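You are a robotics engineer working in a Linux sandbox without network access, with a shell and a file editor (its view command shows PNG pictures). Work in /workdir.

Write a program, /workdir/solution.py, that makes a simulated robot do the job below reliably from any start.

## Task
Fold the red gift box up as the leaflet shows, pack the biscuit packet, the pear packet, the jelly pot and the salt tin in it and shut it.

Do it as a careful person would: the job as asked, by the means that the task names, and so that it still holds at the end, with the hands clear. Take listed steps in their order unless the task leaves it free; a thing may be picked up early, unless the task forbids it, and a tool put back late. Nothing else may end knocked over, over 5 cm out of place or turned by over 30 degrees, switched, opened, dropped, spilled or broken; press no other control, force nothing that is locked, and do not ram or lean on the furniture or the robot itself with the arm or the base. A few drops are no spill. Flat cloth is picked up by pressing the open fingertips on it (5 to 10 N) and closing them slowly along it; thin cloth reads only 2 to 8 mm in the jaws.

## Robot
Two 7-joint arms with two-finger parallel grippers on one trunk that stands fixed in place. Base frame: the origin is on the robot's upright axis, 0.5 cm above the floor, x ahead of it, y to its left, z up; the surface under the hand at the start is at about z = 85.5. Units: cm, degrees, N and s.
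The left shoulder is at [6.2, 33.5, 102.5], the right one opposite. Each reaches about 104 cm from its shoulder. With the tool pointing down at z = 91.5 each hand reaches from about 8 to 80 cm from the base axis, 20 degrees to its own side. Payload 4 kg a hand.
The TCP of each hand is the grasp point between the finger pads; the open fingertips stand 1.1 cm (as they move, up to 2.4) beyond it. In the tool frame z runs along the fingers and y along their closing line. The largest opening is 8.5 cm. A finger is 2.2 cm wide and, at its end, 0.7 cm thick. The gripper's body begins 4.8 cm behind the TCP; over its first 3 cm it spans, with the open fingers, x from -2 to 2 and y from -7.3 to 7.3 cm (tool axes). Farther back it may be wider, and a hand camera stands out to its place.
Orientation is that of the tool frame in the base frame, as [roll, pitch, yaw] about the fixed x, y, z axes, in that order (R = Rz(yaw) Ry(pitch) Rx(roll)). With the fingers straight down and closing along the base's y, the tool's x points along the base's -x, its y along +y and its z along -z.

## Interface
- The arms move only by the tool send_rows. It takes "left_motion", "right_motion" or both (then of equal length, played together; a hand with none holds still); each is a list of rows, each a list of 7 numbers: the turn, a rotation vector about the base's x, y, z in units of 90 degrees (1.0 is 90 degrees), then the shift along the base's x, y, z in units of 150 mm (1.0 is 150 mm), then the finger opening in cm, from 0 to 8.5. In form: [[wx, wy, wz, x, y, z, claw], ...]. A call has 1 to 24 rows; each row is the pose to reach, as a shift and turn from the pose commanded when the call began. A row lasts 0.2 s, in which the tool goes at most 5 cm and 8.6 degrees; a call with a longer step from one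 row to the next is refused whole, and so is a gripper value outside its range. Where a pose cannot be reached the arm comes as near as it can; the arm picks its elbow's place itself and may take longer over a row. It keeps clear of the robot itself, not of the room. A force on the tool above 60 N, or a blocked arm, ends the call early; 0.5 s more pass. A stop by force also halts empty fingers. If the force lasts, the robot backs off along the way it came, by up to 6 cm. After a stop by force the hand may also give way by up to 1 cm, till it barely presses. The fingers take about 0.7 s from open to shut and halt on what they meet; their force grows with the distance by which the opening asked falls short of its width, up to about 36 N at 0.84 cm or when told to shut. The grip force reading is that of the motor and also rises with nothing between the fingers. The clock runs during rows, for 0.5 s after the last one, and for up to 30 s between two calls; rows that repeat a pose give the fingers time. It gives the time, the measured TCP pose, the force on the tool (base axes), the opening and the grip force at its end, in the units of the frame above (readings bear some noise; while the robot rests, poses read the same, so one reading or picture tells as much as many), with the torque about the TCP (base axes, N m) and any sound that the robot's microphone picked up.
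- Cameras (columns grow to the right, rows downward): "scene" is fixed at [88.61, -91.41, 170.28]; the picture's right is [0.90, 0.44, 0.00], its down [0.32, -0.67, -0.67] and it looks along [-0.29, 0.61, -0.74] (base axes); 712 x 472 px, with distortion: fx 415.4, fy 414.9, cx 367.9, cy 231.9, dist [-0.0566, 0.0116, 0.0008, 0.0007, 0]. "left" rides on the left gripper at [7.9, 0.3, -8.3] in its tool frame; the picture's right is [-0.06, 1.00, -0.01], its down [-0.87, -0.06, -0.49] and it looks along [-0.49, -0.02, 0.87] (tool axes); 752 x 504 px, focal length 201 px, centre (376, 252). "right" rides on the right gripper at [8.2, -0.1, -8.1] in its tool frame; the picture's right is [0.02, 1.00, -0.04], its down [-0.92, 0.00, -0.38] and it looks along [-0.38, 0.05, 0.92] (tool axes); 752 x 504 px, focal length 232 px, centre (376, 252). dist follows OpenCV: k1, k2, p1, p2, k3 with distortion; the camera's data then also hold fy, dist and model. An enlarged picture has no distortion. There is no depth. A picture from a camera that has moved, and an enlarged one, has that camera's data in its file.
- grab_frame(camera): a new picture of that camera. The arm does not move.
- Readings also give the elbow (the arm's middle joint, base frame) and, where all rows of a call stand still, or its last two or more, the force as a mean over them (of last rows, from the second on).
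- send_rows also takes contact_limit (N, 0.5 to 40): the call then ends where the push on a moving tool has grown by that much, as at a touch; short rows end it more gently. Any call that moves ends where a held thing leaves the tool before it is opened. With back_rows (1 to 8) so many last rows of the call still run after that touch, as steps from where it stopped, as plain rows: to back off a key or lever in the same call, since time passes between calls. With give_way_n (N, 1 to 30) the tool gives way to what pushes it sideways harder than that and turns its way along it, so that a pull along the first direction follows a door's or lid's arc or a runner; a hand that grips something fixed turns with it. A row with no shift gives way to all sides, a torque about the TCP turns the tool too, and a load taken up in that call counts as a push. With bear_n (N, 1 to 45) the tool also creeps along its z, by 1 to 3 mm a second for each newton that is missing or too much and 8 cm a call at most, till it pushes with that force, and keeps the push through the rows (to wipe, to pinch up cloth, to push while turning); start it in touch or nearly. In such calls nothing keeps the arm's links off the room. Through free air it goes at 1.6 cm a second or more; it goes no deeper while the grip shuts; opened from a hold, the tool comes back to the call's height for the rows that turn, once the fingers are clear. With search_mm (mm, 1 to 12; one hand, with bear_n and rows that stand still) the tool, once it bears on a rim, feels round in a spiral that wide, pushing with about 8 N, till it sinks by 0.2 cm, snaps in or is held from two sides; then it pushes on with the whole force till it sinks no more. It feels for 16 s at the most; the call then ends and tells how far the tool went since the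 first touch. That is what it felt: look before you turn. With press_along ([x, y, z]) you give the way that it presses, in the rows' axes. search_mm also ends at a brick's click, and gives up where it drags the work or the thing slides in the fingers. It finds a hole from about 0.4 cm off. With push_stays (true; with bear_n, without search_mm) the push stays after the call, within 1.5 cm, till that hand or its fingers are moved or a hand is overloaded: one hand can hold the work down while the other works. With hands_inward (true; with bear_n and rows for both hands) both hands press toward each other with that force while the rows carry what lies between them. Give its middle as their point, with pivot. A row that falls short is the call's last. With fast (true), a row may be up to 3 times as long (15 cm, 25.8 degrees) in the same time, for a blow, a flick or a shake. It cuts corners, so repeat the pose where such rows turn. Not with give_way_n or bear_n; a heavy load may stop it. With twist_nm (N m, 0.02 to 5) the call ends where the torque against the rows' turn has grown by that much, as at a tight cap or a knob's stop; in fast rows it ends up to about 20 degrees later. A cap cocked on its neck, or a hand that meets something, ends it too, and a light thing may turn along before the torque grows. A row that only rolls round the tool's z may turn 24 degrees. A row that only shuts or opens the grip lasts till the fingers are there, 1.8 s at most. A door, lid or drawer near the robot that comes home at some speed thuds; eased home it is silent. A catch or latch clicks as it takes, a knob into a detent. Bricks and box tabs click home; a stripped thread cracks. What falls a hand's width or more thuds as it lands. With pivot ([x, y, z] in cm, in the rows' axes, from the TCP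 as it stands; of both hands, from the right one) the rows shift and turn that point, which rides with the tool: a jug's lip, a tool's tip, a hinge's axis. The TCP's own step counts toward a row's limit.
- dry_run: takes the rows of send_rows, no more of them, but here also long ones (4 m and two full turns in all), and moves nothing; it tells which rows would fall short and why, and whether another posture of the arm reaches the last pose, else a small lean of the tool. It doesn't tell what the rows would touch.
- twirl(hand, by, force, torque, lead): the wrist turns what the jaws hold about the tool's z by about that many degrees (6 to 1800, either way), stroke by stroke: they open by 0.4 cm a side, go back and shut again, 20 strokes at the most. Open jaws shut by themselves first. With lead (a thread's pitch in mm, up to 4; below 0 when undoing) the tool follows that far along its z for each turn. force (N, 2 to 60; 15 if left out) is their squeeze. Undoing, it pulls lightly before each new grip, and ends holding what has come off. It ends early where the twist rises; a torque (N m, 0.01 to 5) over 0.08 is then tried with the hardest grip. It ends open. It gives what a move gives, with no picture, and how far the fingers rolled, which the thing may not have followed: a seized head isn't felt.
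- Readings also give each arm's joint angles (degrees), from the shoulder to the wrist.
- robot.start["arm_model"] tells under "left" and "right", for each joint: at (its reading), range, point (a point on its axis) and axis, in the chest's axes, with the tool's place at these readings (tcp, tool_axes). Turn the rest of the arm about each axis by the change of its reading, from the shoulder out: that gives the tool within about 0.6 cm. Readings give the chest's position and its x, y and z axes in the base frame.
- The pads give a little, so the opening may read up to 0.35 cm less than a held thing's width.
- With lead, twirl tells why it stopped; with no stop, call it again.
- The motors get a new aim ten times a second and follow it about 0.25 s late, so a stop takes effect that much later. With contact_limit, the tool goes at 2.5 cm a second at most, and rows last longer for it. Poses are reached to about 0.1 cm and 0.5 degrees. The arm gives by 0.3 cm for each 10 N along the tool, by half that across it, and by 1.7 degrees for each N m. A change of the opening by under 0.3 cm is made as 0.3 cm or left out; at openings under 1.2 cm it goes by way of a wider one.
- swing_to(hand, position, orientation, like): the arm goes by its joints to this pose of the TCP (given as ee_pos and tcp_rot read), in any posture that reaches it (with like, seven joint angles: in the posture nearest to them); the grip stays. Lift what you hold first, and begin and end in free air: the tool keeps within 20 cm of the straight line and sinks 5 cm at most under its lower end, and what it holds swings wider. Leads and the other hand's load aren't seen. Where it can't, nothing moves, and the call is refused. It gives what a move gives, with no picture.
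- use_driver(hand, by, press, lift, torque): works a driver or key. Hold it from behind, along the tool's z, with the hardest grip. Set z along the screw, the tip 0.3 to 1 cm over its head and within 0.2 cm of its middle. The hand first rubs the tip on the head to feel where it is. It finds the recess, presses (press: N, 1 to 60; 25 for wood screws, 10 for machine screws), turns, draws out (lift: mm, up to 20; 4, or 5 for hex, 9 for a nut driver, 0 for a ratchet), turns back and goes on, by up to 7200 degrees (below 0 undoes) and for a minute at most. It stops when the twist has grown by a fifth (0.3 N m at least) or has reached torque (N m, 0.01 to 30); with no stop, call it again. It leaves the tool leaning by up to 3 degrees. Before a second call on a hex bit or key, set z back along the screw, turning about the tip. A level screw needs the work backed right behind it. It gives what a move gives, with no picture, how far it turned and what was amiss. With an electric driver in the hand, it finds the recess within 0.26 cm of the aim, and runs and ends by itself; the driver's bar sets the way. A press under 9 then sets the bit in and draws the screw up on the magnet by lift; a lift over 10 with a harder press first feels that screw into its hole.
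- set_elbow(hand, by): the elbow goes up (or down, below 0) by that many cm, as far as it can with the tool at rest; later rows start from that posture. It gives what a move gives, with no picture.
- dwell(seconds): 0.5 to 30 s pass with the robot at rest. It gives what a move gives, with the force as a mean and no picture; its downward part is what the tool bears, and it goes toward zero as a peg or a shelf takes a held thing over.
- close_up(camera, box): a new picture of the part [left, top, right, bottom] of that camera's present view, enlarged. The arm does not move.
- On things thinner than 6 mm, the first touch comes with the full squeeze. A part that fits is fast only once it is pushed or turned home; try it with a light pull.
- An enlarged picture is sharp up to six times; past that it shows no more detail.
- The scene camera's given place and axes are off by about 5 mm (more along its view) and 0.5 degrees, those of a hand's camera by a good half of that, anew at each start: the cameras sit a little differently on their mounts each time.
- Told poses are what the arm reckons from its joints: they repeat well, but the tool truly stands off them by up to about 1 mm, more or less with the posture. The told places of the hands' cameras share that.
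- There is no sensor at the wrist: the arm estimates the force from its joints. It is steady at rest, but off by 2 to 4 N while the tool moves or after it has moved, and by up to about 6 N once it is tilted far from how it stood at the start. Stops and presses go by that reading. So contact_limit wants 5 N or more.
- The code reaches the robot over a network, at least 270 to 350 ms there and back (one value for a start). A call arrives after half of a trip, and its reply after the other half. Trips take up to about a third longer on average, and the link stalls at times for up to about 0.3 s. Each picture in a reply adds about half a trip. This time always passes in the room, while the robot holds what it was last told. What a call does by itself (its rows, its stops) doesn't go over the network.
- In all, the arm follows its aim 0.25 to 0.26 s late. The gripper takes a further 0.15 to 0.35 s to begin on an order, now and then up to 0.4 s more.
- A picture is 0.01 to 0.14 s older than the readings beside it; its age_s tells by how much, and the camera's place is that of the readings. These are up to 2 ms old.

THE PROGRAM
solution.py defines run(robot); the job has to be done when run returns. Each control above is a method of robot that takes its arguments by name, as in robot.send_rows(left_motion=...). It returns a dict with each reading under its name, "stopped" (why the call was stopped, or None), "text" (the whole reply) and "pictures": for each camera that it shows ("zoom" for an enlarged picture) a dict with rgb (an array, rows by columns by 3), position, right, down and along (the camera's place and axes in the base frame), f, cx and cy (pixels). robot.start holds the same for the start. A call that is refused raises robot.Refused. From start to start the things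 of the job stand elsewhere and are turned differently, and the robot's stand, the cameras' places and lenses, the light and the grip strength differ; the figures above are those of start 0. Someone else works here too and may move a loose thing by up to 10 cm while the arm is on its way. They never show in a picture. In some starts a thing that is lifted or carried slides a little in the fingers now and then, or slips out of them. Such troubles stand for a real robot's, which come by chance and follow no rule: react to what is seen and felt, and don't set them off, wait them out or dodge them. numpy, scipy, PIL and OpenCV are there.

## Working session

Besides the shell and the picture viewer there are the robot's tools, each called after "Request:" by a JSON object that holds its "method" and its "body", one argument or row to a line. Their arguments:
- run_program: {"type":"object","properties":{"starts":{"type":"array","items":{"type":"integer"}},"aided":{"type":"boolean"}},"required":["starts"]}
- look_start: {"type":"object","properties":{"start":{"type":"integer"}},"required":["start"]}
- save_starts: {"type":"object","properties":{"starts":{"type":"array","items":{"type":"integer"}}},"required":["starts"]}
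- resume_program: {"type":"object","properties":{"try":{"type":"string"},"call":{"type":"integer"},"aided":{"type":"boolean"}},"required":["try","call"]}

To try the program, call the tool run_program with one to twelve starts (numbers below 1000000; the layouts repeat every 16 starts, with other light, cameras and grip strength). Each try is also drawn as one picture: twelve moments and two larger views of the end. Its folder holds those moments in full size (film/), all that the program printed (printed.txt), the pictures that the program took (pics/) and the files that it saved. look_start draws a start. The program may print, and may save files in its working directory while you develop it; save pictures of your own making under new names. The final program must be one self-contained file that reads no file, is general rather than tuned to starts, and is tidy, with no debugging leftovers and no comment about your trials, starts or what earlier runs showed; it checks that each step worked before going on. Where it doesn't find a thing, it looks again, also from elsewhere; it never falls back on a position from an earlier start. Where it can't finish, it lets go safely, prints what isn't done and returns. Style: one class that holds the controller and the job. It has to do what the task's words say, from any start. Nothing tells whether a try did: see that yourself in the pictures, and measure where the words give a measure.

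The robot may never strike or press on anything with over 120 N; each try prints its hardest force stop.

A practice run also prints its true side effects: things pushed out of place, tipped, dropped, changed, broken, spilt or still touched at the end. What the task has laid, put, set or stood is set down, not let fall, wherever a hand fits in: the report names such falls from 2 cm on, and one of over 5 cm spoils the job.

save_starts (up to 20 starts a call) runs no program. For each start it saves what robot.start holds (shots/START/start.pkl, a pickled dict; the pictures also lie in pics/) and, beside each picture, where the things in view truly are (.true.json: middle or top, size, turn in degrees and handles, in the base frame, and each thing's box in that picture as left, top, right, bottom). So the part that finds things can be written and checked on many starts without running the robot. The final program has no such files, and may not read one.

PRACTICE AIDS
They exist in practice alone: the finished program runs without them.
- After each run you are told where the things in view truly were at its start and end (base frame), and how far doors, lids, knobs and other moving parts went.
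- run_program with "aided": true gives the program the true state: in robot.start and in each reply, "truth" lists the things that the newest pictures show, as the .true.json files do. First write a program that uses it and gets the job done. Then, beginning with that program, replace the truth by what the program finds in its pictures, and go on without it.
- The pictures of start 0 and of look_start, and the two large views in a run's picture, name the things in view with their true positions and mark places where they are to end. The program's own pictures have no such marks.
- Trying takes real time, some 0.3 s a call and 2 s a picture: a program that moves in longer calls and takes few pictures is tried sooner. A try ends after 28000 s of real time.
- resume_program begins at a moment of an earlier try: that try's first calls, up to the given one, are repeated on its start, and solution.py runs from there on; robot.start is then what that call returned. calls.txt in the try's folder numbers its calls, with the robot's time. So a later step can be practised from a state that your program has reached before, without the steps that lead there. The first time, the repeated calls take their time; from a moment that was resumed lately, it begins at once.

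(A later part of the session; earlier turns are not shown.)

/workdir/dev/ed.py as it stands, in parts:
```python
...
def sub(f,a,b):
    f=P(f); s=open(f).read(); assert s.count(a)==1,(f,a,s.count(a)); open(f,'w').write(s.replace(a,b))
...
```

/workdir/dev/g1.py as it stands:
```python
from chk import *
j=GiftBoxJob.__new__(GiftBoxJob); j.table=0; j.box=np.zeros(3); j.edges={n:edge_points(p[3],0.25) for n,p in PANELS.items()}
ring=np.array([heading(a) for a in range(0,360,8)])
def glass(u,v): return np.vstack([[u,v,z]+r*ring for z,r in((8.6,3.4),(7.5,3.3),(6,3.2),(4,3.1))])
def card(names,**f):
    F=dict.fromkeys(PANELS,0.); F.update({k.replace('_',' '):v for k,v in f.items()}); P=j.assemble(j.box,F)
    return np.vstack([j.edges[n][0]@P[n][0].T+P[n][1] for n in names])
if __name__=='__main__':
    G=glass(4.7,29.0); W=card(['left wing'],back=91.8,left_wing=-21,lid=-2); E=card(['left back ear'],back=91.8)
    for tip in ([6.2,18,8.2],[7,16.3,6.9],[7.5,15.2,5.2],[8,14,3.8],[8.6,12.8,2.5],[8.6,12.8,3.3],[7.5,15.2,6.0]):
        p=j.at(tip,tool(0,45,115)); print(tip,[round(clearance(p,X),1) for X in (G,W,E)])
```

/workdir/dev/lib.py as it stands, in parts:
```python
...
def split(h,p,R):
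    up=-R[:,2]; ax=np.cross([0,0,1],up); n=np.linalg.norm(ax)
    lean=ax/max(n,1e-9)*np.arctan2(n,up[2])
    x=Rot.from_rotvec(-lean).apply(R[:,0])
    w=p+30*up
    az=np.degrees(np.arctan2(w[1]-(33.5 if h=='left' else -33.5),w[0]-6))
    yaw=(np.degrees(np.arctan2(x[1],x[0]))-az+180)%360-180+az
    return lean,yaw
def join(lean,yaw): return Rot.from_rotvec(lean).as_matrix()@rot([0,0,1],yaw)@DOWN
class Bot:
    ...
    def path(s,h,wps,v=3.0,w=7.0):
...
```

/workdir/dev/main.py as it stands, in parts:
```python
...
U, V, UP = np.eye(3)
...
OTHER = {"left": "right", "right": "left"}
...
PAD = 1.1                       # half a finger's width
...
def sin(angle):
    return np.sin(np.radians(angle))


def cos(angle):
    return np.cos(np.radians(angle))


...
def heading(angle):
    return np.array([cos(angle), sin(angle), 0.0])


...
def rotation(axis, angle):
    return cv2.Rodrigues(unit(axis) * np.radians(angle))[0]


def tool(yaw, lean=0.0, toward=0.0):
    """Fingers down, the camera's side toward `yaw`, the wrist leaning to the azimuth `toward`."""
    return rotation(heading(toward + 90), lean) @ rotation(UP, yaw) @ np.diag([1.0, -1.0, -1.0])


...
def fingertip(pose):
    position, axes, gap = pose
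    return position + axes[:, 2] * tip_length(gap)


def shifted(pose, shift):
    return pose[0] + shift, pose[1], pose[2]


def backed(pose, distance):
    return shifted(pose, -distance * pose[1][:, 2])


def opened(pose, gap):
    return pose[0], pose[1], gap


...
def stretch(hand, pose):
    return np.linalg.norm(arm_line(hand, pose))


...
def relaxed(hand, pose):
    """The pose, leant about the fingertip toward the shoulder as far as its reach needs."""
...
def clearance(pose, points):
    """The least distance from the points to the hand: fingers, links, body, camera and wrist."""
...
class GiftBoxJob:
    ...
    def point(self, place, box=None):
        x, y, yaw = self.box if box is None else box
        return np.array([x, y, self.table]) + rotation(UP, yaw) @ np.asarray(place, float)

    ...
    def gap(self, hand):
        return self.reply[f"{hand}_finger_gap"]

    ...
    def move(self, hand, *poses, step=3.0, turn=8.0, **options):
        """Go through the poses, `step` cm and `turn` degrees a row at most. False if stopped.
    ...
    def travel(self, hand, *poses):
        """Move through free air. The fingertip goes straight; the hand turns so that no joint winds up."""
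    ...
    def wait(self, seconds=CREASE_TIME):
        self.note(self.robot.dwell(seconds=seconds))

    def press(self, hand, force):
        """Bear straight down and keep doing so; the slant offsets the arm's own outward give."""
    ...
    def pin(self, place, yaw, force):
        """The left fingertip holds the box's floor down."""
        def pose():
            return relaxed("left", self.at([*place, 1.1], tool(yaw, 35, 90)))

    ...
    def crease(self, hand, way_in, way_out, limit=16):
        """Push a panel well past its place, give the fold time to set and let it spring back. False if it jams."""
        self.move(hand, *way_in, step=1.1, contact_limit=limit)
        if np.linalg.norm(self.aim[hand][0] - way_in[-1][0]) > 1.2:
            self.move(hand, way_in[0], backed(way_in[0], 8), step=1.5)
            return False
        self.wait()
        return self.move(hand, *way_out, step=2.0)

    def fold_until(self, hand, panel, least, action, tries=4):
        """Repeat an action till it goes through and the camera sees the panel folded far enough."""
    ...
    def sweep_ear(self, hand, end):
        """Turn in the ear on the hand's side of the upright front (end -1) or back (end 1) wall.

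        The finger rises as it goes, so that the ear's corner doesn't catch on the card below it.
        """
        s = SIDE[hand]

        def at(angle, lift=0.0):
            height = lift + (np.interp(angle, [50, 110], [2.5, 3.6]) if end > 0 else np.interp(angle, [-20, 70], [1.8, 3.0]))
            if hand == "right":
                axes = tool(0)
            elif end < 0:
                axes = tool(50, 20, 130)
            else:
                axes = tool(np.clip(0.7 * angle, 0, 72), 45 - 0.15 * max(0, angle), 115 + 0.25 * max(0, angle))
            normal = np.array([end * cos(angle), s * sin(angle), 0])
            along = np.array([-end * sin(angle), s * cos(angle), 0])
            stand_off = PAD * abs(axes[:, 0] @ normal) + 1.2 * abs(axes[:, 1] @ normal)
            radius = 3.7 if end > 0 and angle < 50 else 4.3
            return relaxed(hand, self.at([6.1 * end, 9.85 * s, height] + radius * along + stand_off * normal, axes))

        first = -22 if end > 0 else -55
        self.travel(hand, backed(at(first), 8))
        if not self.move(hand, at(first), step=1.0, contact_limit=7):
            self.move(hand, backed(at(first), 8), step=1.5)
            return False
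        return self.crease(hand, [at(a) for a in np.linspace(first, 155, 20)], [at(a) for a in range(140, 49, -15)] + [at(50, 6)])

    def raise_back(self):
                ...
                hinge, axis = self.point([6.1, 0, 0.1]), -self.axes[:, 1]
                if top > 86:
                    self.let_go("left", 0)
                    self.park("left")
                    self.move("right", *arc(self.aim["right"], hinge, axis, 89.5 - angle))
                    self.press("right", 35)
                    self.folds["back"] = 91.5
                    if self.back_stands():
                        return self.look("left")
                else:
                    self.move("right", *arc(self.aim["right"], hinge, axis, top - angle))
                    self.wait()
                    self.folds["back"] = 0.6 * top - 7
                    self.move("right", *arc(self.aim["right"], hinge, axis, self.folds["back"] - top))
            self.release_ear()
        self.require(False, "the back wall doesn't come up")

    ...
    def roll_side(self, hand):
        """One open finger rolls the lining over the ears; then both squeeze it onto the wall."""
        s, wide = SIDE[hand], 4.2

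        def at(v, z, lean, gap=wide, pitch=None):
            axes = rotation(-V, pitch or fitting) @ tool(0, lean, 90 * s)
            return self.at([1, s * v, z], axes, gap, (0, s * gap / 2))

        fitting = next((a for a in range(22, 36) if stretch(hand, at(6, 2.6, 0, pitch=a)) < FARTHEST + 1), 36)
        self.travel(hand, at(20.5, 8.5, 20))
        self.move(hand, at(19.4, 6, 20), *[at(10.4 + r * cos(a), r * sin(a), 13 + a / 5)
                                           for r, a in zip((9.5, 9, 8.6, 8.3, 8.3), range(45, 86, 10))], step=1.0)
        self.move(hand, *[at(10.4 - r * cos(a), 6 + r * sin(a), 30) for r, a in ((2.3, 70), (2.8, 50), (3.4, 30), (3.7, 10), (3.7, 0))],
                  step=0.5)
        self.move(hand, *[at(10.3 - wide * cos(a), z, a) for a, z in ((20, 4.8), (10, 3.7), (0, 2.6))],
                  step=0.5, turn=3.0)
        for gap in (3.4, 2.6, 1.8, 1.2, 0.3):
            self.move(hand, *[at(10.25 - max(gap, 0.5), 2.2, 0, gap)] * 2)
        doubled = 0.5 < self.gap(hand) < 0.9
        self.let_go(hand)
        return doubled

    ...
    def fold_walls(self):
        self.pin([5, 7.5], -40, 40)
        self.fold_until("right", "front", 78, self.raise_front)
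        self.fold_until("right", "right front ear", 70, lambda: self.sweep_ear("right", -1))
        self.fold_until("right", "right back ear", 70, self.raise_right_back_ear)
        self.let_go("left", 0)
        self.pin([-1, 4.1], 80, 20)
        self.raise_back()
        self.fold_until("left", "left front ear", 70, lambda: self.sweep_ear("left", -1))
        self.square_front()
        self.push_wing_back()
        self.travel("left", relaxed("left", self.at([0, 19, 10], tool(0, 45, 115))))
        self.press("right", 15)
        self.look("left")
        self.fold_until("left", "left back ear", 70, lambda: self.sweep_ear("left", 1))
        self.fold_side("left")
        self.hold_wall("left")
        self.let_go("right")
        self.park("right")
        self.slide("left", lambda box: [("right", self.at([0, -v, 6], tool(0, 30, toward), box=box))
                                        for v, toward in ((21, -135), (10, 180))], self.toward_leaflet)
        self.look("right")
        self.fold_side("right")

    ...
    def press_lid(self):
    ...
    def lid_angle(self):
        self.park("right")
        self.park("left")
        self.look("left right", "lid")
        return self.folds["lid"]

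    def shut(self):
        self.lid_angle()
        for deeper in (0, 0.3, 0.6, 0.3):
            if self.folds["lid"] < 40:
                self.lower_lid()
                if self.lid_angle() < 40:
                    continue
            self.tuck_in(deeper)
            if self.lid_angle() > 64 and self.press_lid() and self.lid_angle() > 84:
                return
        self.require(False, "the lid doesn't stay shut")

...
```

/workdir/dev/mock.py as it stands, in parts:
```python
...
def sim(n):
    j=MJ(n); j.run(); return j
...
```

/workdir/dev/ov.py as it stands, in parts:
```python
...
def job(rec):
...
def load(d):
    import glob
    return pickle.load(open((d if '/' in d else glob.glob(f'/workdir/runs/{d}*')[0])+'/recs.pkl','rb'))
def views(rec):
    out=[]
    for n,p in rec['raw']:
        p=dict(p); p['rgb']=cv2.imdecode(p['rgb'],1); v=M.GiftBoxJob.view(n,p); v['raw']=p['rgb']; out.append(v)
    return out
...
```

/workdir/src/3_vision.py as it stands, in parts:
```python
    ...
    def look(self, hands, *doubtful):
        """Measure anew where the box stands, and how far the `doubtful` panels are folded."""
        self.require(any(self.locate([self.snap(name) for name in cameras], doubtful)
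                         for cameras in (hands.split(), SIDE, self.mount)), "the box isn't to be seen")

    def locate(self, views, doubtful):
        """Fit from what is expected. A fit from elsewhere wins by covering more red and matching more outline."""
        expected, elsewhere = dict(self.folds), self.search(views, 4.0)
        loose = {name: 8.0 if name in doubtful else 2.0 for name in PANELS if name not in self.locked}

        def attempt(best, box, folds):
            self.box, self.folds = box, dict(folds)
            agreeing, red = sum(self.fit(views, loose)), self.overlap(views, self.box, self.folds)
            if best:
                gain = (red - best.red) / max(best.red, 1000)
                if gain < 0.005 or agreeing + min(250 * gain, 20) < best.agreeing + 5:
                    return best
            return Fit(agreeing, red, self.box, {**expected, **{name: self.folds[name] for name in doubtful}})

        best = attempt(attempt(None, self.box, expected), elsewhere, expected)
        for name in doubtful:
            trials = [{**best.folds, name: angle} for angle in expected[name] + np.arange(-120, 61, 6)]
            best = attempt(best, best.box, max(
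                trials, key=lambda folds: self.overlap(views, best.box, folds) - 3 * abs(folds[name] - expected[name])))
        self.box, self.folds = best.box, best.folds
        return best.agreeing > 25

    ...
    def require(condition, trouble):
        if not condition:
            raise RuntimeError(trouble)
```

```bash
cd /workdir/dev && cat > g2.py <<'E'
from g1 import *
G=np.vstack([glass(u,29.0) for u in (-3,0,3,6,9)]); W=card(['left wing'],back=91.8,left_wing=-21,lid=-2)
def at(angle,h,lean0,r0,tw0):
    height=np.interp(angle,[50,110],[h,3.6])
    axes=tool(np.clip(0.7*angle,0,72),lean0-(lean0-21.75)/155*max(0,angle),tw0+(153.75-tw0)/155*max(0,angle))
    normal=np.array([cos(angle),sin(angle),0]); along=np.array([-sin(angle),cos(angle),0])
    so=PAD*abs(axes[:,0]@normal)+1.2*abs(axes[:,1]@normal)
    return j.at([6.1,9.85,height]+(r0 if angle<50 else 4.3)*along+so*normal,axes)
E=card(['left back ear'],back=91.8)
for h,lean,r0,tw,first in ((2.5,45,3.7,115,-22),(3.3,45,3.7,115,-22),(3.0,45,4.0,115,-22),(3.0,45,4.3,115,-22),(3.0,45,4.3,115,-16),(3.0,42,4.3,115,-16),(3.0,45,4.3,125,-16),(3.0,42,4.3,125,-16)):
    p=at(first,h,lean,r0,tw)
    print(h,lean,r0,tw,first,fingertip(p).round(1),'start',[round(float(clearance(p,X)),1) for X in (G,W,E)],'sweep G',[round(float(clearance(at(a,h,lean,r0,tw),G)),1) for a in (0,15,30,45,60,80)],'W',[round(float(clearance(at(a,h,lean,r0,tw),W)),1) for a in (0,15,30,45,60,80)])
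    for off in ([-2.4,5.1,5.7],[-1,3.5,6.5],[-1,3,7],[0,3,7],[0,2.5,7]):
        print('    ',off,[round(float(min(clearance(shifted(p,t*np.array(off)),X) for t in np.linspace(0.1,1,10))),1) for X in (G,W,E)])
E
python3 g2.py
```

```text
2.5 45 3.7 115 -22 [ 8.5 12.9  2.5] start [1.4, 0.1, -0.1] sweep G [0.8, 1.0, 1.2, 0.9, 0.5, 1.2] W [1.2, 1.6, 2.0, 2.2, 2.9, 3.1]
     [-2.4, 5.1, 5.7] [-0.2, 0.4, 0.5]
     [-1, 3.5, 6.5] [0.2, 0.2, 0.6]
     [-1, 3, 7] [0.6, 0.2, 0.6]
     [0, 3, 7] [0.6, 0.2, 0.6]
     [0, 2.5, 7] [0.8, 0.1, 0.6]
3.3 45 3.7 115 -22 [ 8.5 12.9  3.3] start [1.6, -0.0, 0.5] sweep G [0.9, 0.9, 1.1, 1.2, 0.8, 1.4] W [1.1, 1.5, 1.9, 2.2, 2.9, 3.1]
     [-2.4, 5.1, 5.7] [-0.2, 0.4, 0.7]
     [-1, 3.5, 6.5] [0.6, 0.2, 0.8]
     [-1, 3, 7] [0.9, 0.1, 0.8]
     [0, 3, 7] [0.9, 0.1, 0.9]
     [0, 2.5, 7] [1.1, 0.1, 0.9]
3.0 45 4.0 115 -22 [ 8.7 13.1  3. ] start [1.4, 0.1, 0.4] sweep G [0.6, 0.7, 0.9, 0.9, 0.7, 1.3] W [1.3, 1.8, 2.2, 2.4, 2.9, 3.1]
     [-2.4, 5.1, 5.7] [-0.2, 0.6, 0.8]
     [-1, 3.5, 6.5] [0.2, 0.5, 0.9]
     [-1, 3, 7] [0.5, 0.4, 0.9]
     [0, 3, 7] [0.5, 0.4, 1.0]
     [0, 2.5, 7] [0.7, 0.4, 1.0]
3.0 45 4.3 115 -22 [ 8.8 13.4  3. ] start [1.1, 0.4, 0.6] sweep G [0.3, 0.5, 0.7, 0.8, 0.7, 1.3] W [1.6, 2.0, 2.5, 2.7, 2.9, 3.1]
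     [-2.4, 5.1, 5.7] [-0.2, 0.9, 0.9]
     [-1, 3.5, 6.5] [-0.0, 0.7, 1.0]
     [-1, 3, 7] [0.3, 0.7, 1.0]
     [0, 3, 7] [0.3, 0.6, 1.1]
     [0, 2.5, 7] [0.5, 0.6, 1.1]
3.0 45 4.3 115 -16 [ 8.3 13.7  3. ] start [0.9, 0.7, 0.5] sweep G [0.3, 0.5, 0.7, 0.8, 0.7, 1.3] W [1.6, 2.0, 2.5, 2.7, 2.9, 3.1]
     [-2.4, 5.1, 5.7] [-0.2, 1.2, 0.5]
     [-1, 3.5, 6.5] [-0.2, 1.0, 0.7]
     [-1, 3, 7] [0.0, 1.0, 0.7]
     [0, 3, 7] [0.0, 1.0, 0.8]
     [0, 2.5, 7] [0.2, 0.9, 0.8]
3.0 42 4.3 115 -16 [ 8.4 13.7  3. ] start [1.1, 0.2, 0.6] sweep G [0.6, 0.6, 0.8, 1.1, 0.8, 1.5] W [1.2, 1.7, 2.1, 2.4, 2.6, 2.9]
     [-2.4, 5.1, 5.7] [-0.2, 0.8, 0.6]
     [-1, 3.5, 6.5] [0.1, 0.6, 0.7]
     [-1, 3, 7] [0.3, 0.6, 0.7]
     [0, 3, 7] [0.4, 0.5, 0.8]
     [0, 2.5, 7] [0.6, 0.5, 0.8]
3.0 45 4.3 125 -16 [ 8.3 13.7  3. ] start [1.1, 0.8, 0.1] sweep G [0.7, 0.7, 1.2, 1.4, 1.2, 1.7] W [1.7, 2.2, 2.7, 3.2, 3.3, 3.5]
     [-2.4, 5.1, 5.7] [-0.2, 1.2, 0.2]
     [-1, 3.5, 6.5] [0.0, 1.0, 0.4]
     [-1, 3, 7] [0.3, 0.9, 0.4]
     [0, 3, 7] [0.3, 0.9, 0.5]
     [0, 2.5, 7] [0.6, 0.8, 0.5]
3.0 42 4.3 125 -16 [ 8.3 13.7  3. ] start [1.4, 0.3, 0.2] sweep G [0.8, 0.9, 1.2, 1.7, 1.4, 1.8] W [1.4, 1.9, 2.4, 2.9, 3.1, 3.3]
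     [-2.4, 5.1, 5.7] [-0.2, 0.8, 0.3]
     [-1, 3.5, 6.5] [0.3, 0.6, 0.5]
     [-1, 3, 7] [0.6, 0.5, 0.5]
     [0, 3, 7] [0.7, 0.5, 0.6]
     [0, 2.5, 7] [0.9, 0.4, 0.5]
```

```bash
cd /workdir && cp -r src src_bak4 && cat dev/ed.py && python3 - <<'E'
import sys; sys.path.insert(0,'dev')
from ed import *
sub('1_head','''def opened(pose, gap):''','''def over(pose):
    """Drawn back and lifted clear of the work."""
    return shifted(backed(pose, 4.5), 4 * UP)


def opened(pose, gap):''')
sub('4_fold','''        if np.linalg.norm(self.aim[hand][0] - way_in[-1][0]) > 1.2:
            self.move(hand, way_in[0], backed(way_in[0], 8), step=1.5)
            return False
''','''        short = [np.linalg.norm(self.aim[hand][0] - pose[0]) for pose in way_in]
        if short[-1] > 1.2:
            self.move(hand, *way_in[np.argmin(short)::-1], over(way_in[0]), step=1.5)
            return False
''')
sub('4_fold','''        The finger rises as it goes, so that the ear's corner doesn't catch on the card below it.
''','''        The finger rises as it goes, and the back wall is pressed less from halfway on,
        so that the ear's corner doesn't catch on the card below it.
''')
sub('4_fold','[50, 110], [2.5, 3.6]','[60, 110], [3.1, 3.7]')
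sub('4_fold','''        first = -22 if end > 0 else -55
        self.travel(hand, backed(at(first), 8))
        if not self.move(hand, at(first), step=1.0, contact_limit=7):
            self.move(hand, backed(at(first), 8), step=1.5)
            return False
        return self.crease(hand, [at(a) for a in np.linspace(first, 155, 20)], [at(a) for a in range(140, 49, -15)] + [at(50, 6)])
''','''        way = [at(a) for a in np.linspace(-20 if end > 0 else -55, 155, 20)]
        self.travel(hand, over(way[0]))
        if not self.move(hand, way[0], step=1.0, contact_limit=7):
            self.move(hand, over(way[0]), step=1.5)
            return False
        if end > 0 and self.move(hand, *way[:11], step=1.1, contact_limit=16):
            self.press(OTHER[hand], 15)
            del way[:10]
        return self.crease(hand, way, [at(a) for a in range(140, 49, -15)] + [at(50, 6)])
''')
sub('4_fold','''        self.press("right", 15)
        self.look("left")
''','''        self.look("left")
''')
sub('4_fold','''        self.pin([-1, 4.1], 80, 20)
''','''        slant = self.axes[:, 0] @ relaxed("left", self.at([0, 4.1, 1.1], tool(80, 35, 90)))[1][:, 2]
        self.pin([6 * slant - 1, 4.1], 80, 20)
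''')
E
./build; cd dev; cat > g3.py <<'E'
from g1 import *
LAY=[(51,-11,0),(44.8,-17.8,-25),(42.5,-22,-9),(46.1,-26.4,-37),(57.2,-29.8,-2),(49.8,-20.2,19),(48.4,-7.6,4),(52.4,-7.1,4),(48.5,-25.3,12),(52.1,-17.2,-5),(49.6,-19.5,-32),(48.5,-30.5,23),(46.3,-19.7,4),(52.7,-26.4,-9),(54.8,-33.6,-24),(57.9,-8.7,6)]
j.table=85.5
for n,b in enumerate(LAY):
    j.box=np.array(b,float); F=card(['front'],front=85); Lid=card(['back','lid','left wing','tuck'],back=83)
    slant = j.axes[:, 0] @ relaxed("left", j.at([0, 4.1, 1.1], tool(80, 35, 90)))[1][:, 2]
    o=[]
    for u in (-1,6*slant-1,9*slant-1):
        p=relaxed('left',j.at([u,4.1,1.1],tool(80,35,90))); o.append((round(float(u),1),round(float(stretch('left',p))),round(float(clearance(p,F)),1),round(float(clearance(p,Lid)),1)))
    print(n,o)
E
python3 g3.py
```

```text
def P(f): return '/workdir/'+(f if '.' in f else f'src/{f}.py')
def sub(f,a,b):
    f=P(f); s=open(f).read(); assert s.count(a)==1,(f,a,s.count(a)); open(f,'w').write(s.replace(a,b))
def between(f,a,b,new):
    f=P(f); s=open(f).read(); i=s.index(a); j=s.index(b,i) if b else len(s); open(f,'w').write(s[:i]+new+s[j:])
0 [(-1.0, 50, 0.6, 1.6), (-1.0, 50, 0.6, 1.6), (-1.0, 50, 0.6, 1.6)]
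1 [(-1.0, 57, 0.6, 1.6), (-1.0, 57, 0.6, 1.6), (-1.0, 57, 0.6, 1.6)]
2 [(-1.0, 52, 0.6, 1.6), (-1.0, 52, 0.6, 1.6), (-1.0, 52, 0.6, 1.6)]
3 [(-1.0, 68, 0.6, 1.6), (-1.0, 68, 0.6, 1.6), (-1.0, 68, 0.6, 1.6)]
4 [(-1.0, 66, 0.6, 1.6), (-1.0, 66, 0.6, 1.6), (-1.0, 66, 0.6, 1.6)]
5 [(-1.0, 49, 0.6, 1.6), (-1.0, 49, 0.6, 1.6), (-1.0, 49, 0.6, 1.6)]
6 [(-1.0, 45, 0.6, 1.6), (-1.0, 45, 0.6, 1.6), (-1.0, 45, 0.6, 1.6)]
7 [(-1.0, 48, 0.6, 1.6), (-1.0, 48, 0.6, 1.6), (-1.0, 48, 0.6, 1.6)]
8 [(-1.0, 53, 0.6, 1.6), (-1.0, 53, 0.6, 1.6), (-1.0, 53, 0.6, 1.6)]
9 [(-1.0, 56, 0.6, 1.6), (-1.0, 56, 0.6, 1.6), (-1.0, 56, 0.6, 1.6)]
10 [(-1.0, 65, 0.6, 1.6), (-1.0, 65, 0.6, 1.6), (-1.0, 65, 0.6, 1.6)]
11 [(-1.0, 55, 0.6, 1.6), (-1.0, 55, 0.6, 1.6), (-1.0, 55, 0.6, 1.6)]
12 [(-1.0, 49, 0.6, 1.6), (-1.0, 49, 0.6, 1.6), (-1.0, 49, 0.6, 1.6)]
13 [(-1.0, 62, 0.6, 1.6), (-1.0, 62, 0.6, 1.6), (-1.0, 62, 0.6, 1.6)]
14 [(-1.0, 69, -0.2, 2.7), (-0.1, 69, -0.1, 2.1), (0.3, 70, -0.0, 1.8)]
15 [(-1.0, 53, 0.6, 1.6), (-1.0, 53, 0.6, 1.6), (-1.0, 53, 0.6, 1.6)]
```

```bash
cd /workdir/dev; cat > g4.py <<'E'
from g1 import *
j.table=85.5
j.box=np.array((54.8,-33.6,-24.)); F=card(['front'],front=85); Lid=card(['back','lid','left wing','tuck','left back ear'],back=70); G=np.array([j.point(p) for p in glass(5,29.5)])
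for yaw in (80,65):
  for v in (4.1,5.5,7):
    o=[]
    for u in (-1,0,1,2):
        p=relaxed('left',j.at([u,v,1.1],tool(yaw,35,90))); o.append((u,round(float(j.axes[:,0]@p[1][:,2]),2),*[round(float(clearance(p,X)),1) for X in (F,Lid,G)],round(float((fingertip(p)+p[1]@[9.5,0,-9])[2]-85.5),1)))
    print(yaw,v,o)
E
python3 g4.py; grep -hE " pin(/press)? l" ../runs/0*_start{30,46,14,78}*/log.txt | sed -e 's/ J\[[^]]*\]//' | cut -c1-110 | grep -E "l\[-[01]"
```

```text
80 4.1 [(-1, 0.12, -0.2, 4.1, 6.7, 2.3), (0, 0.15, -0.0, 3.4, 6.5, 2.1), (1, 0.17, 0.2, 2.6, 6.3, 2.0), (2, 0.19, 0.6, 1.8, 6.1, 1.8)]
80 5.5 [(-1, 0.1, 0.2, 3.9, 5.4, 2.5), (0, 0.12, 0.5, 3.2, 5.1, 2.3), (1, 0.15, 0.9, 2.5, 4.9, 2.2), (2, 0.17, 1.2, 1.8, 4.8, 2.0)]
80 7 [(-1, 0.1, 0.6, 4.2, 4.0, 2.5), (0, 0.12, 1.1, 3.5, 3.7, 2.4), (1, 0.15, 1.6, 2.8, 3.5, 2.2), (2, 0.17, 2.1, 2.1, 3.3, 2.1)]
65 4.1 [(-1, 0.12, -0.2, 2.6, 7.0, 3.1), (0, 0.15, 0.0, 1.8, 6.7, 3.0), (1, 0.17, 0.2, 1.0, 6.3, 3.0), (2, 0.19, 0.7, 0.5, 6.0, 2.9)]
65 5.5 [(-1, 0.1, 0.1, 2.9, 5.7, 3.2), (0, 0.12, 0.5, 2.3, 5.4, 3.2), (1, 0.15, 1.2, 1.8, 5.0, 3.1), (2, 0.17, 1.8, 1.5, 4.7, 3.0)]
65 7 [(-1, 0.1, 0.9, 3.9, 4.3, 3.3), (0, 0.12, 1.5, 3.3, 3.9, 3.2), (1, 0.15, 2.2, 2.9, 3.6, 3.1), (2, 0.17, 2.8, 2.4, 3.3, 3.1)]
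52 pin l[-1.0,4.0,1.1] F[0,0,-1] g0.0 D69 box[-0.6,-0.2,0.6]t0
53 pin/press l[-1.1,4.1,0.9] F[3,-2,9] g0.0 D68 box[-0.6,-0.2,0.6]t0
51 pin l[-1.0,4.1,1.0] F[1,-2,3] g0.0 D69 FW=80
54 pin/press l[-1.0,4.0,0.9] F[2,-2,13] g0.0 D69 FW=78 LFE=-18
66 pin l[-1.0,4.1,1.2] F[-1,-1,2] g0.0 D69 FW=79 box[-0.2,0.1,0.4]t0
70 pin/press l[-0.8,4.1,0.9] F[2,-3,12] g0.0 D69 FW=76
58 pin l[-0.9,4.0,1.1] F[0,0,3] g0.0 D70 FW=80
62 pin/press l[-0.8,4.1,0.9] F[2,-1,12] g0.0 D69 FW=76grep: ../runs/0*_start14*/log.txt: No such file or directory
```

```bash
cd /workdir && python3 - <<'E'
import sys; sys.path.insert(0,'dev')
from ed import *
sub('4_fold','self.pin([6 * slant - 1, 4.1], 80, 20)','self.pin(np.array([-1, 4.1]) + 10 * slant, 80, 20)')
E
./build; cd dev; KIN=0 python3 chk.py | grep -v "The box is" | cut -c1-260; cat t_loc2.py; cd ..; W=200 ./lg 058_start79 235 275 | grep -E "wing|LOOK"
```

```text
0 t816 [[0,12,0],[0,2,0]] r:raise_front hand -0.9; l:roll_side item -0.7; l:raise_side item -0.6
1 t823 [[2,2,0],[1,11,10],[1,11,15],[3,7,15]] r:raise_front hand -0.9; l:roll_side glass -1.2; l:fold_wing glass -0.6
2 t828 [[1,0,0],[1,11,0],[0,12,0],[0,12,-5],[1,2,-35]] r:raise_front hand -0.9; l:fold_wing glass -0.6; l:carry glass -1.3
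3 t826 [[3,2,0],[2,11,10],[0,11,40],[0,10,25]] r:raise_front hand -0.6; l:sweep_ear glass -1.1; l:raise_side glass 0.2; l:roll_side glass 0.1; l:fold_wing glass 0.2
4 t844 [[0,12,0],[0,12,-5],[1,11,20],[-3,11,-20]] r:raise_front hand -0.9; r:raise_side leaf -1.3
5 t830 [[0,12,0],[0,12,-5],[1,0,-35]] r:raise_front hand -0.9
6 t820 [[0,12,0],[0,4,-5]] r:raise_front hand -0.9
7 t840 [[0,12,0],[-2,3,-5]] r:raise_front hand -0.9; l:sweep_ear glass -1.3; l:fold_wing glass -1.0
8 t824 [[0,12,0],[2,11,0],[2,9,-5]] r:raise_front hand -0.9
9 t817 [[0,12,0],[1,4,0]] r:raise_front hand -0.9
10 t819 [[2,11,0],[0,12,0],[0,11,40],[-1,8,30]] r:raise_front hand -0.6; l:sweep_ear glass -1.1; l:raise_side glass -1.3; l:roll_side glass 0.0; l:fold_wing glass -1.0
11 t832 [[0,12,0],[0,11,-10],[3,11,-5],[5,9,-40]] r:raise_front hand -0.9
12 t821 [[0,12,0],[3,4,0]] r:raise_front hand -0.9
13 t829 [[0,12,0],[1,11,20],[-3,6,-5]] r:raise_front hand -0.9
14 t824 [[0,12,0],[-1,9,40],[-3,11,-20]] l:sweep_ear glass -1.1; l:roll_side glass -0.7; l:fold_wing glass -1.4; l:carry glass -0.9
15 t857 [[0,12,0],[0,12,-5],[-2,6,-30]] r:raise_front hand -0.9
from ov import *
import time,multiprocessing as mp
def one(d):
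    out=[]
    for r in load(d):
        if r['kind']!='locate' or r['tb'] is None: continue
        vs=[v for v in views(r)]; j=job(r); t=time.time()
        j.locate(vs,r['doubtful']); e=np.r_[j.local(np.r_[r['tb'][:2],0])[:2],r['tb'][2]-j.box[2]]
        fo=[(n,round(j.folds[n]),r['tf'].get(n),n in r.get('fresh',())) for n in r['doubtful']]
        out.append((d,r['n'],''.join(v['name'][0] for v in vs),e,fo,time.time()-t))
    return out
if __name__=='__main__':
    cv2.setNumThreads(1)
    R=sum(mp.Pool(4).map(one,sys.argv[1].split(',')),[])
    for d,n,c,e,fo,t in R:
        if len(sys.argv)>2 or max(abs(e)/[0.35,0.35,2])>1 or any(b is not None and abs(a-b)>8 for _,a,b,_ in fo): print(d,n,c,e.round(2),fo)
    E=np.array([r[3] for r in R]); print(len(R),'mean',E.mean(0).round(2),'sd',E.std(0).round(2),'t',np.mean([r[5] for r in R]).round(2))
LOOK [0.05, 0.07, -0.47] moved [-0.2, 0.1, -0.4] [('LID', -1, -1.1)]
242 fold_wing/travel r[12.1,-17.9,15.8] F[-1,1,0] g4.6 D68
243 fold_wing r[12.1,-13.6,10.3] F[1,1,0] g4.6 D66
244 fold_wing r[5.3,-7.4,12.3] F[-1,1,-1] g3.0 D61 RW=132 LID=-4
245 fold_wing r[6.1,-7.4,12.3] F[0,0,0] g1.35 D62 RW=156 LID=-2
246 fold_wing/wait LI=87 LT=93
247 fold_wing r[5.5,-16.6,18.6] F[2,1,-2] g4.65 D63 BW=89 RW=93 LID=-0
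LOOK [0.04, 0.07, -0.7] moved [-0.1, -0.0, 0.2] [('RW', 91, 93.0)]
LOOK [-0.07, 0.19, -0.82] moved [0.1, -0.1, 0.1] []
LOOK [-0.12, -0.16, 0.74] moved [-0.1, 0.1, -0.7] [('LID', 1, -0.3)]
267 fold_wing/travel l[12.2,17.9,15.8] F[-2,0,1] g4.55 D68
268 fold_wing/travel l[12.2,17.9,15.8] F[-1,0,0] g4.55 D68
269 fold_wing l[12.2,13.6,10.3] F[0,0,1] g4.55 D66 box[-0.2,-0.1,0.7]t0
270 fold_wing l[5.4,7.5,12.4] F[1,2,0] g3.0/1.1 D60 LID=8 LW=-140 box[-0.1,-0.2,-0.3]t2
271 fold_wing l[6.4,7.6,12.3] F[3,2,1] g1.95/18.7 D61 LID=1 box[-0.2,-0.2,0.7]t1
273 fold_wing l[5.5,16.5,18.5] F[0,0,0] g4.65 D63 RT=90 BW=91 LW=-83 box[-0.3,0.0,0.7]t0
LOOK [-0.09, -0.14, 1.25] moved [-0.2, 0.2, -0.5] [('LW', 90, -83.3)]
```

```bash
cd /workdir/dev; cat > g5.py <<'E'
from chk import *
from multiprocessing import Pool
ring=np.array([heading(a) for a in range(0,360,15)])
def one(n):
    j=sim(n); out={}
    T=[t for t in j.robot.tr if t['h']=='left' and t['w'] not in('pick','put','squeeze','carry','set_down','sight_things')]
    US=range(-6,16,3); VS=range(29,44,2)
    for t in T[::2]:
        pose=t['cmd']['left']; tip=rotation(UP,-j.blank[2])@(fingertip(pose)-j.point([0,0,0],j.blank))
        if tip[2]>12 or tip[1]<3: continue
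        for u in US:
            for v in VS:
                if np.hypot(u-tip[0],v-tip[1])>22: continue
                c=clearance(pose,j.point([u,v,8.6],j.blank)+3.4*ring)
                if c<0.05: out.setdefault(t['w'],{}).setdefault((u,v),[]).append(tip.round(1).tolist())
    return f'L{n} '+'\n   '.join(f"{w} {len(d)}/{len(US)*len(VS)} u{min(k[0] for k in d)}..{max(k[0] for k in d)} v..{max(k[1] for k in d)} tips {np.min(sum(d.values(),[]),0)} {np.max(sum(d.values(),[]),0)}" for w,d in out.items())
if __name__=='__main__':
    for r in Pool(4).map(one,[1,3,10,14]): print(r)
E
OMP_NUM_THREADS=1 python3 g5.py | grep -v "The box is"
```

```text
L1 raise_side 8/64 u-6..6 v..31 tips [-2.8 21.1  4.2] [ 1.7 24.6  8.5]
   roll_side 10/64 u-3..6 v..33 tips [ 3.1 19.3  5.6] [ 3.4 24.3  8.9]
   fold_wing 1/64 u3..3 v..29 tips [ 3.2 24.9  9.1] [ 3.2 24.9  9.1]
L3 raise_side 9/64 u-6..6 v..31 tips [-1.8 21.   4.2] [ 2.6 25.3  8.5]
   roll_side 9/64 u0..6 v..33 tips [ 4.1 19.2  5.3] [ 4.3 24.7  8.3]
   fold_wing 1/64 u-3..-3 v..29 tips [-4.  23.6  9.1] [-4.  23.6  9.1]
L10 raise_side 8/64 u-6..0 v..33 tips [-0.4 21.3  4.2] [ 0.3 22.2  5.7]
   roll_side 6/64 u-3..3 v..31 tips [ 1.3 19.8  5.3] [ 1.3 22.1  7. ]
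   fold_wing 2/64 u-3..0 v..29 tips [-4.2 23.1  8.9] [-3.8 24.1  9.3]
L14 raise_side 8/64 u-6..0 v..35 tips [-1.9 21.2  4.2] [-0.4 23.1  6.6]
   roll_side 5/64 u-3..3 v..31 tips [ 1.2 18.3  5.3] [ 1.3 22.3  8.3]
   slide 1/64 u-6..-6 v..29 tips [-2.1 21.8  3.8] [-2.1 21.8  3.8]
```

Request:
{"method": "save_starts", "body": {
  "starts": [17,49,19,35,67,42,58,74,78,20,36,68]
}}

```text
shots/17: start.pkl, pics/000_scene.true.json, pics/000_right.true.json, pics/000_left.true.json
shots/49: start.pkl, pics/000_scene.true.json, pics/000_right.true.json, pics/000_left.true.json
shots/19: start.pkl, pics/000_scene.true.json, pics/000_right.true.json, pics/000_left.true.json
shots/35: start.pkl, pics/000_scene.true.json, pics/000_right.true.json, pics/000_left.true.json
shots/67: start.pkl, pics/000_scene.true.json, pics/000_right.true.json, pics/000_left.true.json
shots/42: start.pkl, pics/000_scene.true.json, pics/000_right.true.json, pics/000_left.true.json
shots/58: start.pkl, pics/000_scene.true.json, pics/000_right.true.json, pics/000_left.true.json
shots/74: start.pkl, pics/000_scene.true.json, pics/000_right.true.json, pics/000_left.true.json
shots/78: start.pkl, pics/000_scene.true.json, pics/000_right.true.json, pics/000_left.true.json
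shots/20: start.pkl, pics/000_scene.true.json, pics/000_right.true.json, pics/000_left.true.json
shots/36: start.pkl, pics/000_scene.true.json, pics/000_right.true.json, pics/000_left.true.json
shots/68: start.pkl, pics/000_scene.true.json, pics/000_right.true.json, pics/000_left.true.json
```

```bash
cd /workdir && python3 - <<'E'
import json,glob,numpy as np
for d in sorted(glob.glob('shots/*'),key=lambda d:(int(d[6:])%16,int(d[6:]))):
    T={}
    for f in glob.glob(d+'/pics/*.true.json'):
        j=json.load(open(f))
        for t in (j if isinstance(j,list) else j.get('things',j.get('truth'))): T[t['name']]=t
    b=T['red gift box']; yaw=np.radians(b['yaw']+90); R=np.array([[np.cos(yaw),np.sin(yaw)],[-np.sin(yaw),np.cos(yaw)]])
    o=[]
    for n,t in T.items():
        if 'gift box' in n or 'centre' not in t or 'foot_top_z' not in t: continue
        p=R@(np.array(t['centre'][:2])-b['centre'][:2]); h=t['foot_top_z'][1]-b['centre'][2]
        if abs(p[1])<48 and -20<p[0]<34 and h>5 and 'leaflet' not in n: o.append(f"{n[:14]}{p.round(1).tolist()} h{h:.1f}")
    if int(d[6:])%16 in (1,3,4,10,14): print(d[6:],int(d[6:])%16,'; '.join(o))
E
```

```text
1 1 juice glass[8.5, 30.7] h8.6
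17 1 
49 1 
3 3 
19 3 
35 3 
67 3 
4 4 juice glass[14.3, 34.9] h8.3
20 4 
36 4 
68 4 
10 10 juice glass[1.4, 37.1] h8.5
42 10 
58 10 
74 10 
14 14 
30 14 juice glass[5.1, 30.4] h8.6
46 14 juice glass[1.6, 41.7] h8.6
78 14 
```

```bash
cd /workdir && python3 - <<'E'
import sys; sys.path.insert(0,'dev')
from ed import *
sub('4_fold','at(19.4, 6, 20)','at(19.2, 6.8, 20)')
sub('3_vision','expected[name] + np.arange(-120, 61, 6)','np.arange(-96, expected[name] + 61, 6)')
E
./build; cd dev; time OMP_NUM_THREADS=1 python3 t_loc2.py 058_start79,058_start78,058_start74,058_start64,058_start66,058_start67,058_start68,058_start77,055_start49,055_start53,055_start54,055_start58
```

```text
multiprocessing.pool.RemoteTraceback: 
"""
Traceback (most recent call last):
  File "/workdir/dev/t_loc2.py", line 5, in one
    for r in load(d):
             ~~~~^^^
  File "/workdir/dev/ov.py", line 16, in load
    return pickle.load(open((d if '/' in d else glob.glob(f'/workdir/runs/{d}*')[0])+'/recs.pkl','rb'))
                       ~~~~^^^^^^^^^^^^^^^^^^^^^^^^^^^^^^^^^^^^^^^^^^^^^^^^^^^^^^^^^^^^^^^^^^^^^^^^^^^
FileNotFoundError: [Errno 2] No such file or directory: '/workdir/runs/055_start58/recs.pkl'
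"""

The above exception was the direct cause of the following exception:

Traceback (most recent call last):
  File "/workdir/dev/t_loc2.py", line 14, in <module>
    R=sum(mp.Pool(4).map(one,sys.argv[1].split(',')),[])
          ~~~~~~~~~~~~~~^^^^^^^^^^^^^^^^^^^^^^^^^^^^
FileNotFoundError: [Errno 2] No such file or directory: '/workdir/runs/055_start58/recs.pkl'

real	0m52.647s
user	1m36.513s
sys	0m0.893s
```

```bash
cd /workdir/dev; time OMP_NUM_THREADS=1 python3 t_loc2.py 058_start79,058_start78,058_start74,058_start64,058_start66,058_start67,058_start68,058_start77,055_start49,055_start53,055_start54,055_start57
```

```text
058_start79 44 r [-0.05  0.02  0.21] [('front', -69, 89.4, True)]
058_start79 141 l [-0.21 -0.05 -0.07] [('left back ear', 90, 14.1, True)]
058_start79 274 l [-0.09 -0.14  1.25] [('left wing', 90, -83.3, True)]
058_start78 36 r [ 0.02 -0.14 -0.21] [('front', -69, 89.3, True)]
058_start78 141 l [ 0.13  0.42 -0.26] []
058_start74 36 r [-0.03  0.21 -0.11] [('front', -67, 89.5, True)]
058_start74 82 l [0.46 0.07 1.85] []
058_start74 106 l [-0.01  0.03  0.51] [('left back ear', 90, 0.0, True)]
058_start74 111 l [-0.01  0.06  0.48] [('left back ear', 90, 0.0, True)]
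058_start74 116 l [0.01 0.03 0.5 ] [('left back ear', 90, 0.0, True)]
058_start74 121 l [-0.03  0.02  0.51] [('left back ear', 90, 0.0, True)]
058_start64 37 r [-0.04  0.03 -0.54] [('front', -68, 89.0, True)]
058_start66 37 r [-0.07 -0.18  0.08] [('front', -68, 87.6, True)]
058_start66 44 r [ 0.43  0.01 -0.85] [('right front ear', 90, 88.7, True)]
058_start67 37 r [-0.02 -0.01 -0.08] [('front', -62, 89.2, True)]
058_start68 37 r [0.02 0.06 0.03] [('front', -73, 87.8, True)]
058_start68 44 r [ 0.4  -0.03 -1.19] [('right front ear', 90, 88.6, True)]
058_start77 44 r [-0.07 -0.03  0.43] [('front', -72, 89.4, True)]
055_start49 35 r [-0.06 -0.05  0.25] [('front', -70, 89.1, True)]
055_start49 80 l [ 0.39 -0.05  1.39] []
055_start49 230 l [-0.56 -0.14 -2.11] [('left wing', 90, 90.5, True)]
055_start53 36 r [-0.13 -0.14 -0.2 ] [('front', -72, 88.7, True)]
055_start53 82 l [0.45 0.04 1.15] []
055_start53 106 l [ 0.03 -0.05 -0.02] [('left back ear', 90, 81.3, False)]
055_start54 36 r [0.05 0.   0.01] [('front', -73, 88.8, True)]
055_start54 43 r [ 0.38  0.03 -0.9 ] [('right front ear', 90, 87.3, True)]
055_start54 50 r [ 0.43  0.14 -0.84] [('right back ear', 51, 50.3, True)]
055_start57 35 r [-0.03 -0.01 -0.35] [('front', -66, 89.1, True)]
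334 mean [ 0.02 -0.   -0.1 ] sd [0.11 0.1  0.53] t 0.56
real	0m55.517s
user	1m45.188s
sys	0m1.029s
```

```bash
cd /workdir && python3 - <<'E'
import sys; sys.path.insert(0,'dev')
from ed import *
sub('3_vision','np.arange(-96, expected[name] + 61, 6)','expected[name] + np.arange(-120, 61, 6)')
E
./build; grep -hE " fold_wing [lr].* g1\." runs/058*/log.txt | sed -e 's/ J\[[^]]*\]//' | cut -c1-90; cd dev; cat > g6.py <<'E'
from ov import *
for d in '058_start79,058_start64,058_start66,058_start67,058_start68,058_start77,055_start49,055_start53,055_start54,055_start57'.split(','):
    R=[r for r in load(d) if r['kind']=='locate' and r['doubtful']==('lid',) and len(r['raw'])==2]
    o=[]
    for r in (R[0],R[-1]):
        j=job(r); j.locate(views(r),('lid','left wing','right wing')); o.append([(round(j.folds[n]),r['tf'].get(n)) for n in ('lid','left wing','right wing')])
    print(d,o)
E
OMP_NUM_THREADS=1 python3 g6.py
```

```text
207 fold_wing r[6.1,-7.4,12.4] F[-1,0,0] g1.37 D55 RW=156 LID=-2
232 fold_wing l[6.1,7.4,12.3] F[-3,0,-1] g1.37 D56 LID=-2 LW=157
207 fold_wing r[6.0,-7.5,12.3] F[0,-1,-1] g1.31/1.2 D46 LID=-2 RW=156
231 fold_wing l[6.2,7.4,12.3] F[-1,2,0] g1.29 D58 LID=-2 LW=158
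206 fold_wing r[6.0,-7.4,12.4] F[-1,0,0] g1.36 D47 RW=154 box[0.1,0.3,0.8]t0
230 fold_wing l[6.2,7.4,12.4] F[-1,1,0] g1.16 D60 LID=-2 LW=161
218 fold_wing r[6.1,-7.4,12.3] F[0,0,1] g1.4/1.2 D59 RW=154 box[0.3,0.1,0.3]t0
242 fold_wing l[6.2,7.5,12.3] F[-3,2,0] g1.37 D59 LW=156
216 fold_wing r[6.2,-7.4,12.3] F[-1,-1,3] g1.37 D53 RW=158
240 fold_wing l[6.1,7.4,12.3] F[0,1,3] g1.28/1.1 D60 LW=161 box[-0.3,-0.0,0.3]t0
245 fold_wing r[6.1,-7.4,12.3] F[0,0,0] g1.35 D62 RW=156 LID=-2
271 fold_wing l[6.4,7.6,12.3] F[3,2,1] g1.95/18.7 D61 LID=1 box[-0.2,-0.2,0.7]t1
058_start79 [[(-23, -23.5), (29, -83.2), (91, 92.8)], [(88, 91.5), (5, -83.1), (90, 92.8)]]
058_start64 [[(-24, -24.5), (90, 93.7), (90, 93.4)], [(86, 91.5), (90, 93.7), (90, 93.4)]]
058_start66 [[(-22, -23.3), (93, 93.9), (92, 92.7)], [(89, 91.4), (90, 93.9), (90, 92.7)]]
058_start67 [[(-22, -24.0), (94, 95.9), (91, 91.8)], [(88, 91.5), (90, 95.9), (90, 91.7)]]
058_start68 [[(-22, -23.7), (91, 92.4), (89, 91.8)], [(88, 91.4), (90, 92.4), (90, 91.8)]]
058_start77 [[(-23, -23.6), (93, 95.5), (93, 94.0)], [(88, 91.3), (90, 93.7), (75, 94.0)]]
055_start49 [[(-23, -24.0), (87, 90.4), (90, 89.5)], [(88, 91.4), (90, 90.4), (90, 89.5)]]
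055_start53 [[(-23, -23.5), (92, 93.6), (91, 89.1)], [(87, 91.5), (90, 93.6), (90, 89.1)]]
055_start54 [[(-23, -23.4), (87, 90.1), (90, 86.6)], [(86, 91.4), (90, 90.1), (90, 88.3)]]
055_start57 [[(-23, -24.1), (91, 93.3), (90, 87.3)], [(86, 91.5), (90, 93.3), (90, 89.0)]]
```

```bash
cd /workdir && for d in runs/05[58]*; do grep "LOOK.*LID'" $d/log.txt | tail -3 | sed 's/.*LID.//' | tr '\n' ' '; echo; done; python3 - <<'E'
import sys; sys.path.insert(0,'dev')
from ed import *
sub('6_shut','''self.press_lid() and self.lid_angle() > 84:
                return
''','''self.press_lid() and self.lid_angle() > 83:
                self.look("left right", "left wing", "right wing")
                return self.require(min(self.folds["left wing"], self.folds["right wing"]) > 45, "a wing of the lid sticks out")
''')
sub('4_fold','''        self.wait()
        return self.move(hand, at(-3.4, -1, 13), at(-3.4, 1.5, 13), backed(at(-3.4, 1.5, 13), 8), step=2.0)
''','''        self.wait()
        squeezed = self.gap(hand) < 1.75
        return self.move(hand, at(-3.4, -1, 13), at(-3.4, 1.5, 13), backed(at(-3.4, 1.5, 13), 8), step=2.0) and squeezed
''')
E
./build; python3 dev/chk.py | grep -v "The box is" | cut -c1-200
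```

```text
, 53, 50.6)] , 74, 74.0)] , 88, 91.4)] 
, 0, -1.2)] , 0, -0.6)] , -24, None), ('TF', 60, 60.5)] 
, 54, 51.5)] , 75, 75.2)] , 87, 91.5)] 
, 55, 52.0)] , 68, 75.8)] , 86, 91.4)] 
, 55, 51.7)] , 74, 76.0)] , 88, 91.4)] 
, 50, 47.8)] , 72, 71.6)] , 90, 91.4)] 
, 55, 51.6)] , 77, 74.9)] , 86, 91.5)] 
, 0, -1.0)] , 1, 0.1)] , -23, -24.1), ('TF', 63, 61.6)] 
, 55, 51.7)] , 74, 73.5)] , 92, 91.5)] 
, 55, None)] , 76, 75.4)] , 87, 91.5)] 
, 54, 50.9)] , 54, 50.7)] , 54, 50.6)] 

, 55, 51.7)] , 77, 76.6)] , 86, 91.5)] 
, 54, 51.3)] , 75, 74.5)] , 89, 91.4)] 
, 55, 51.5)] , 76, 75.4)] , 88, 91.5)] 
, 55, 51.4)] , 76, 75.2)] , 88, 91.4)] 

, 53, 50.4)] , 74, 73.6)] , 89, 91.3)] 

, 53, 51.5)] , 71, 68.9)] , 88, 91.5)] 
0 t817 
1 t824 r:park(swing)
2 t829 r:let_go(j3)
3 t827 r:park(swing)
4 t845 
5 t831 r:let_go(j3) r:park(j3,swing)
6 t821 
7 t839 
8 t825 
9 t818 
10 t820 
11 t833 r:let_go(j3) r:park(j3,swing)
12 t822 r:raise_back(j6,ERR=0.4)
13 t831 r:let_go(j3) r:park(swing)
14 t825 
15 t858 
```

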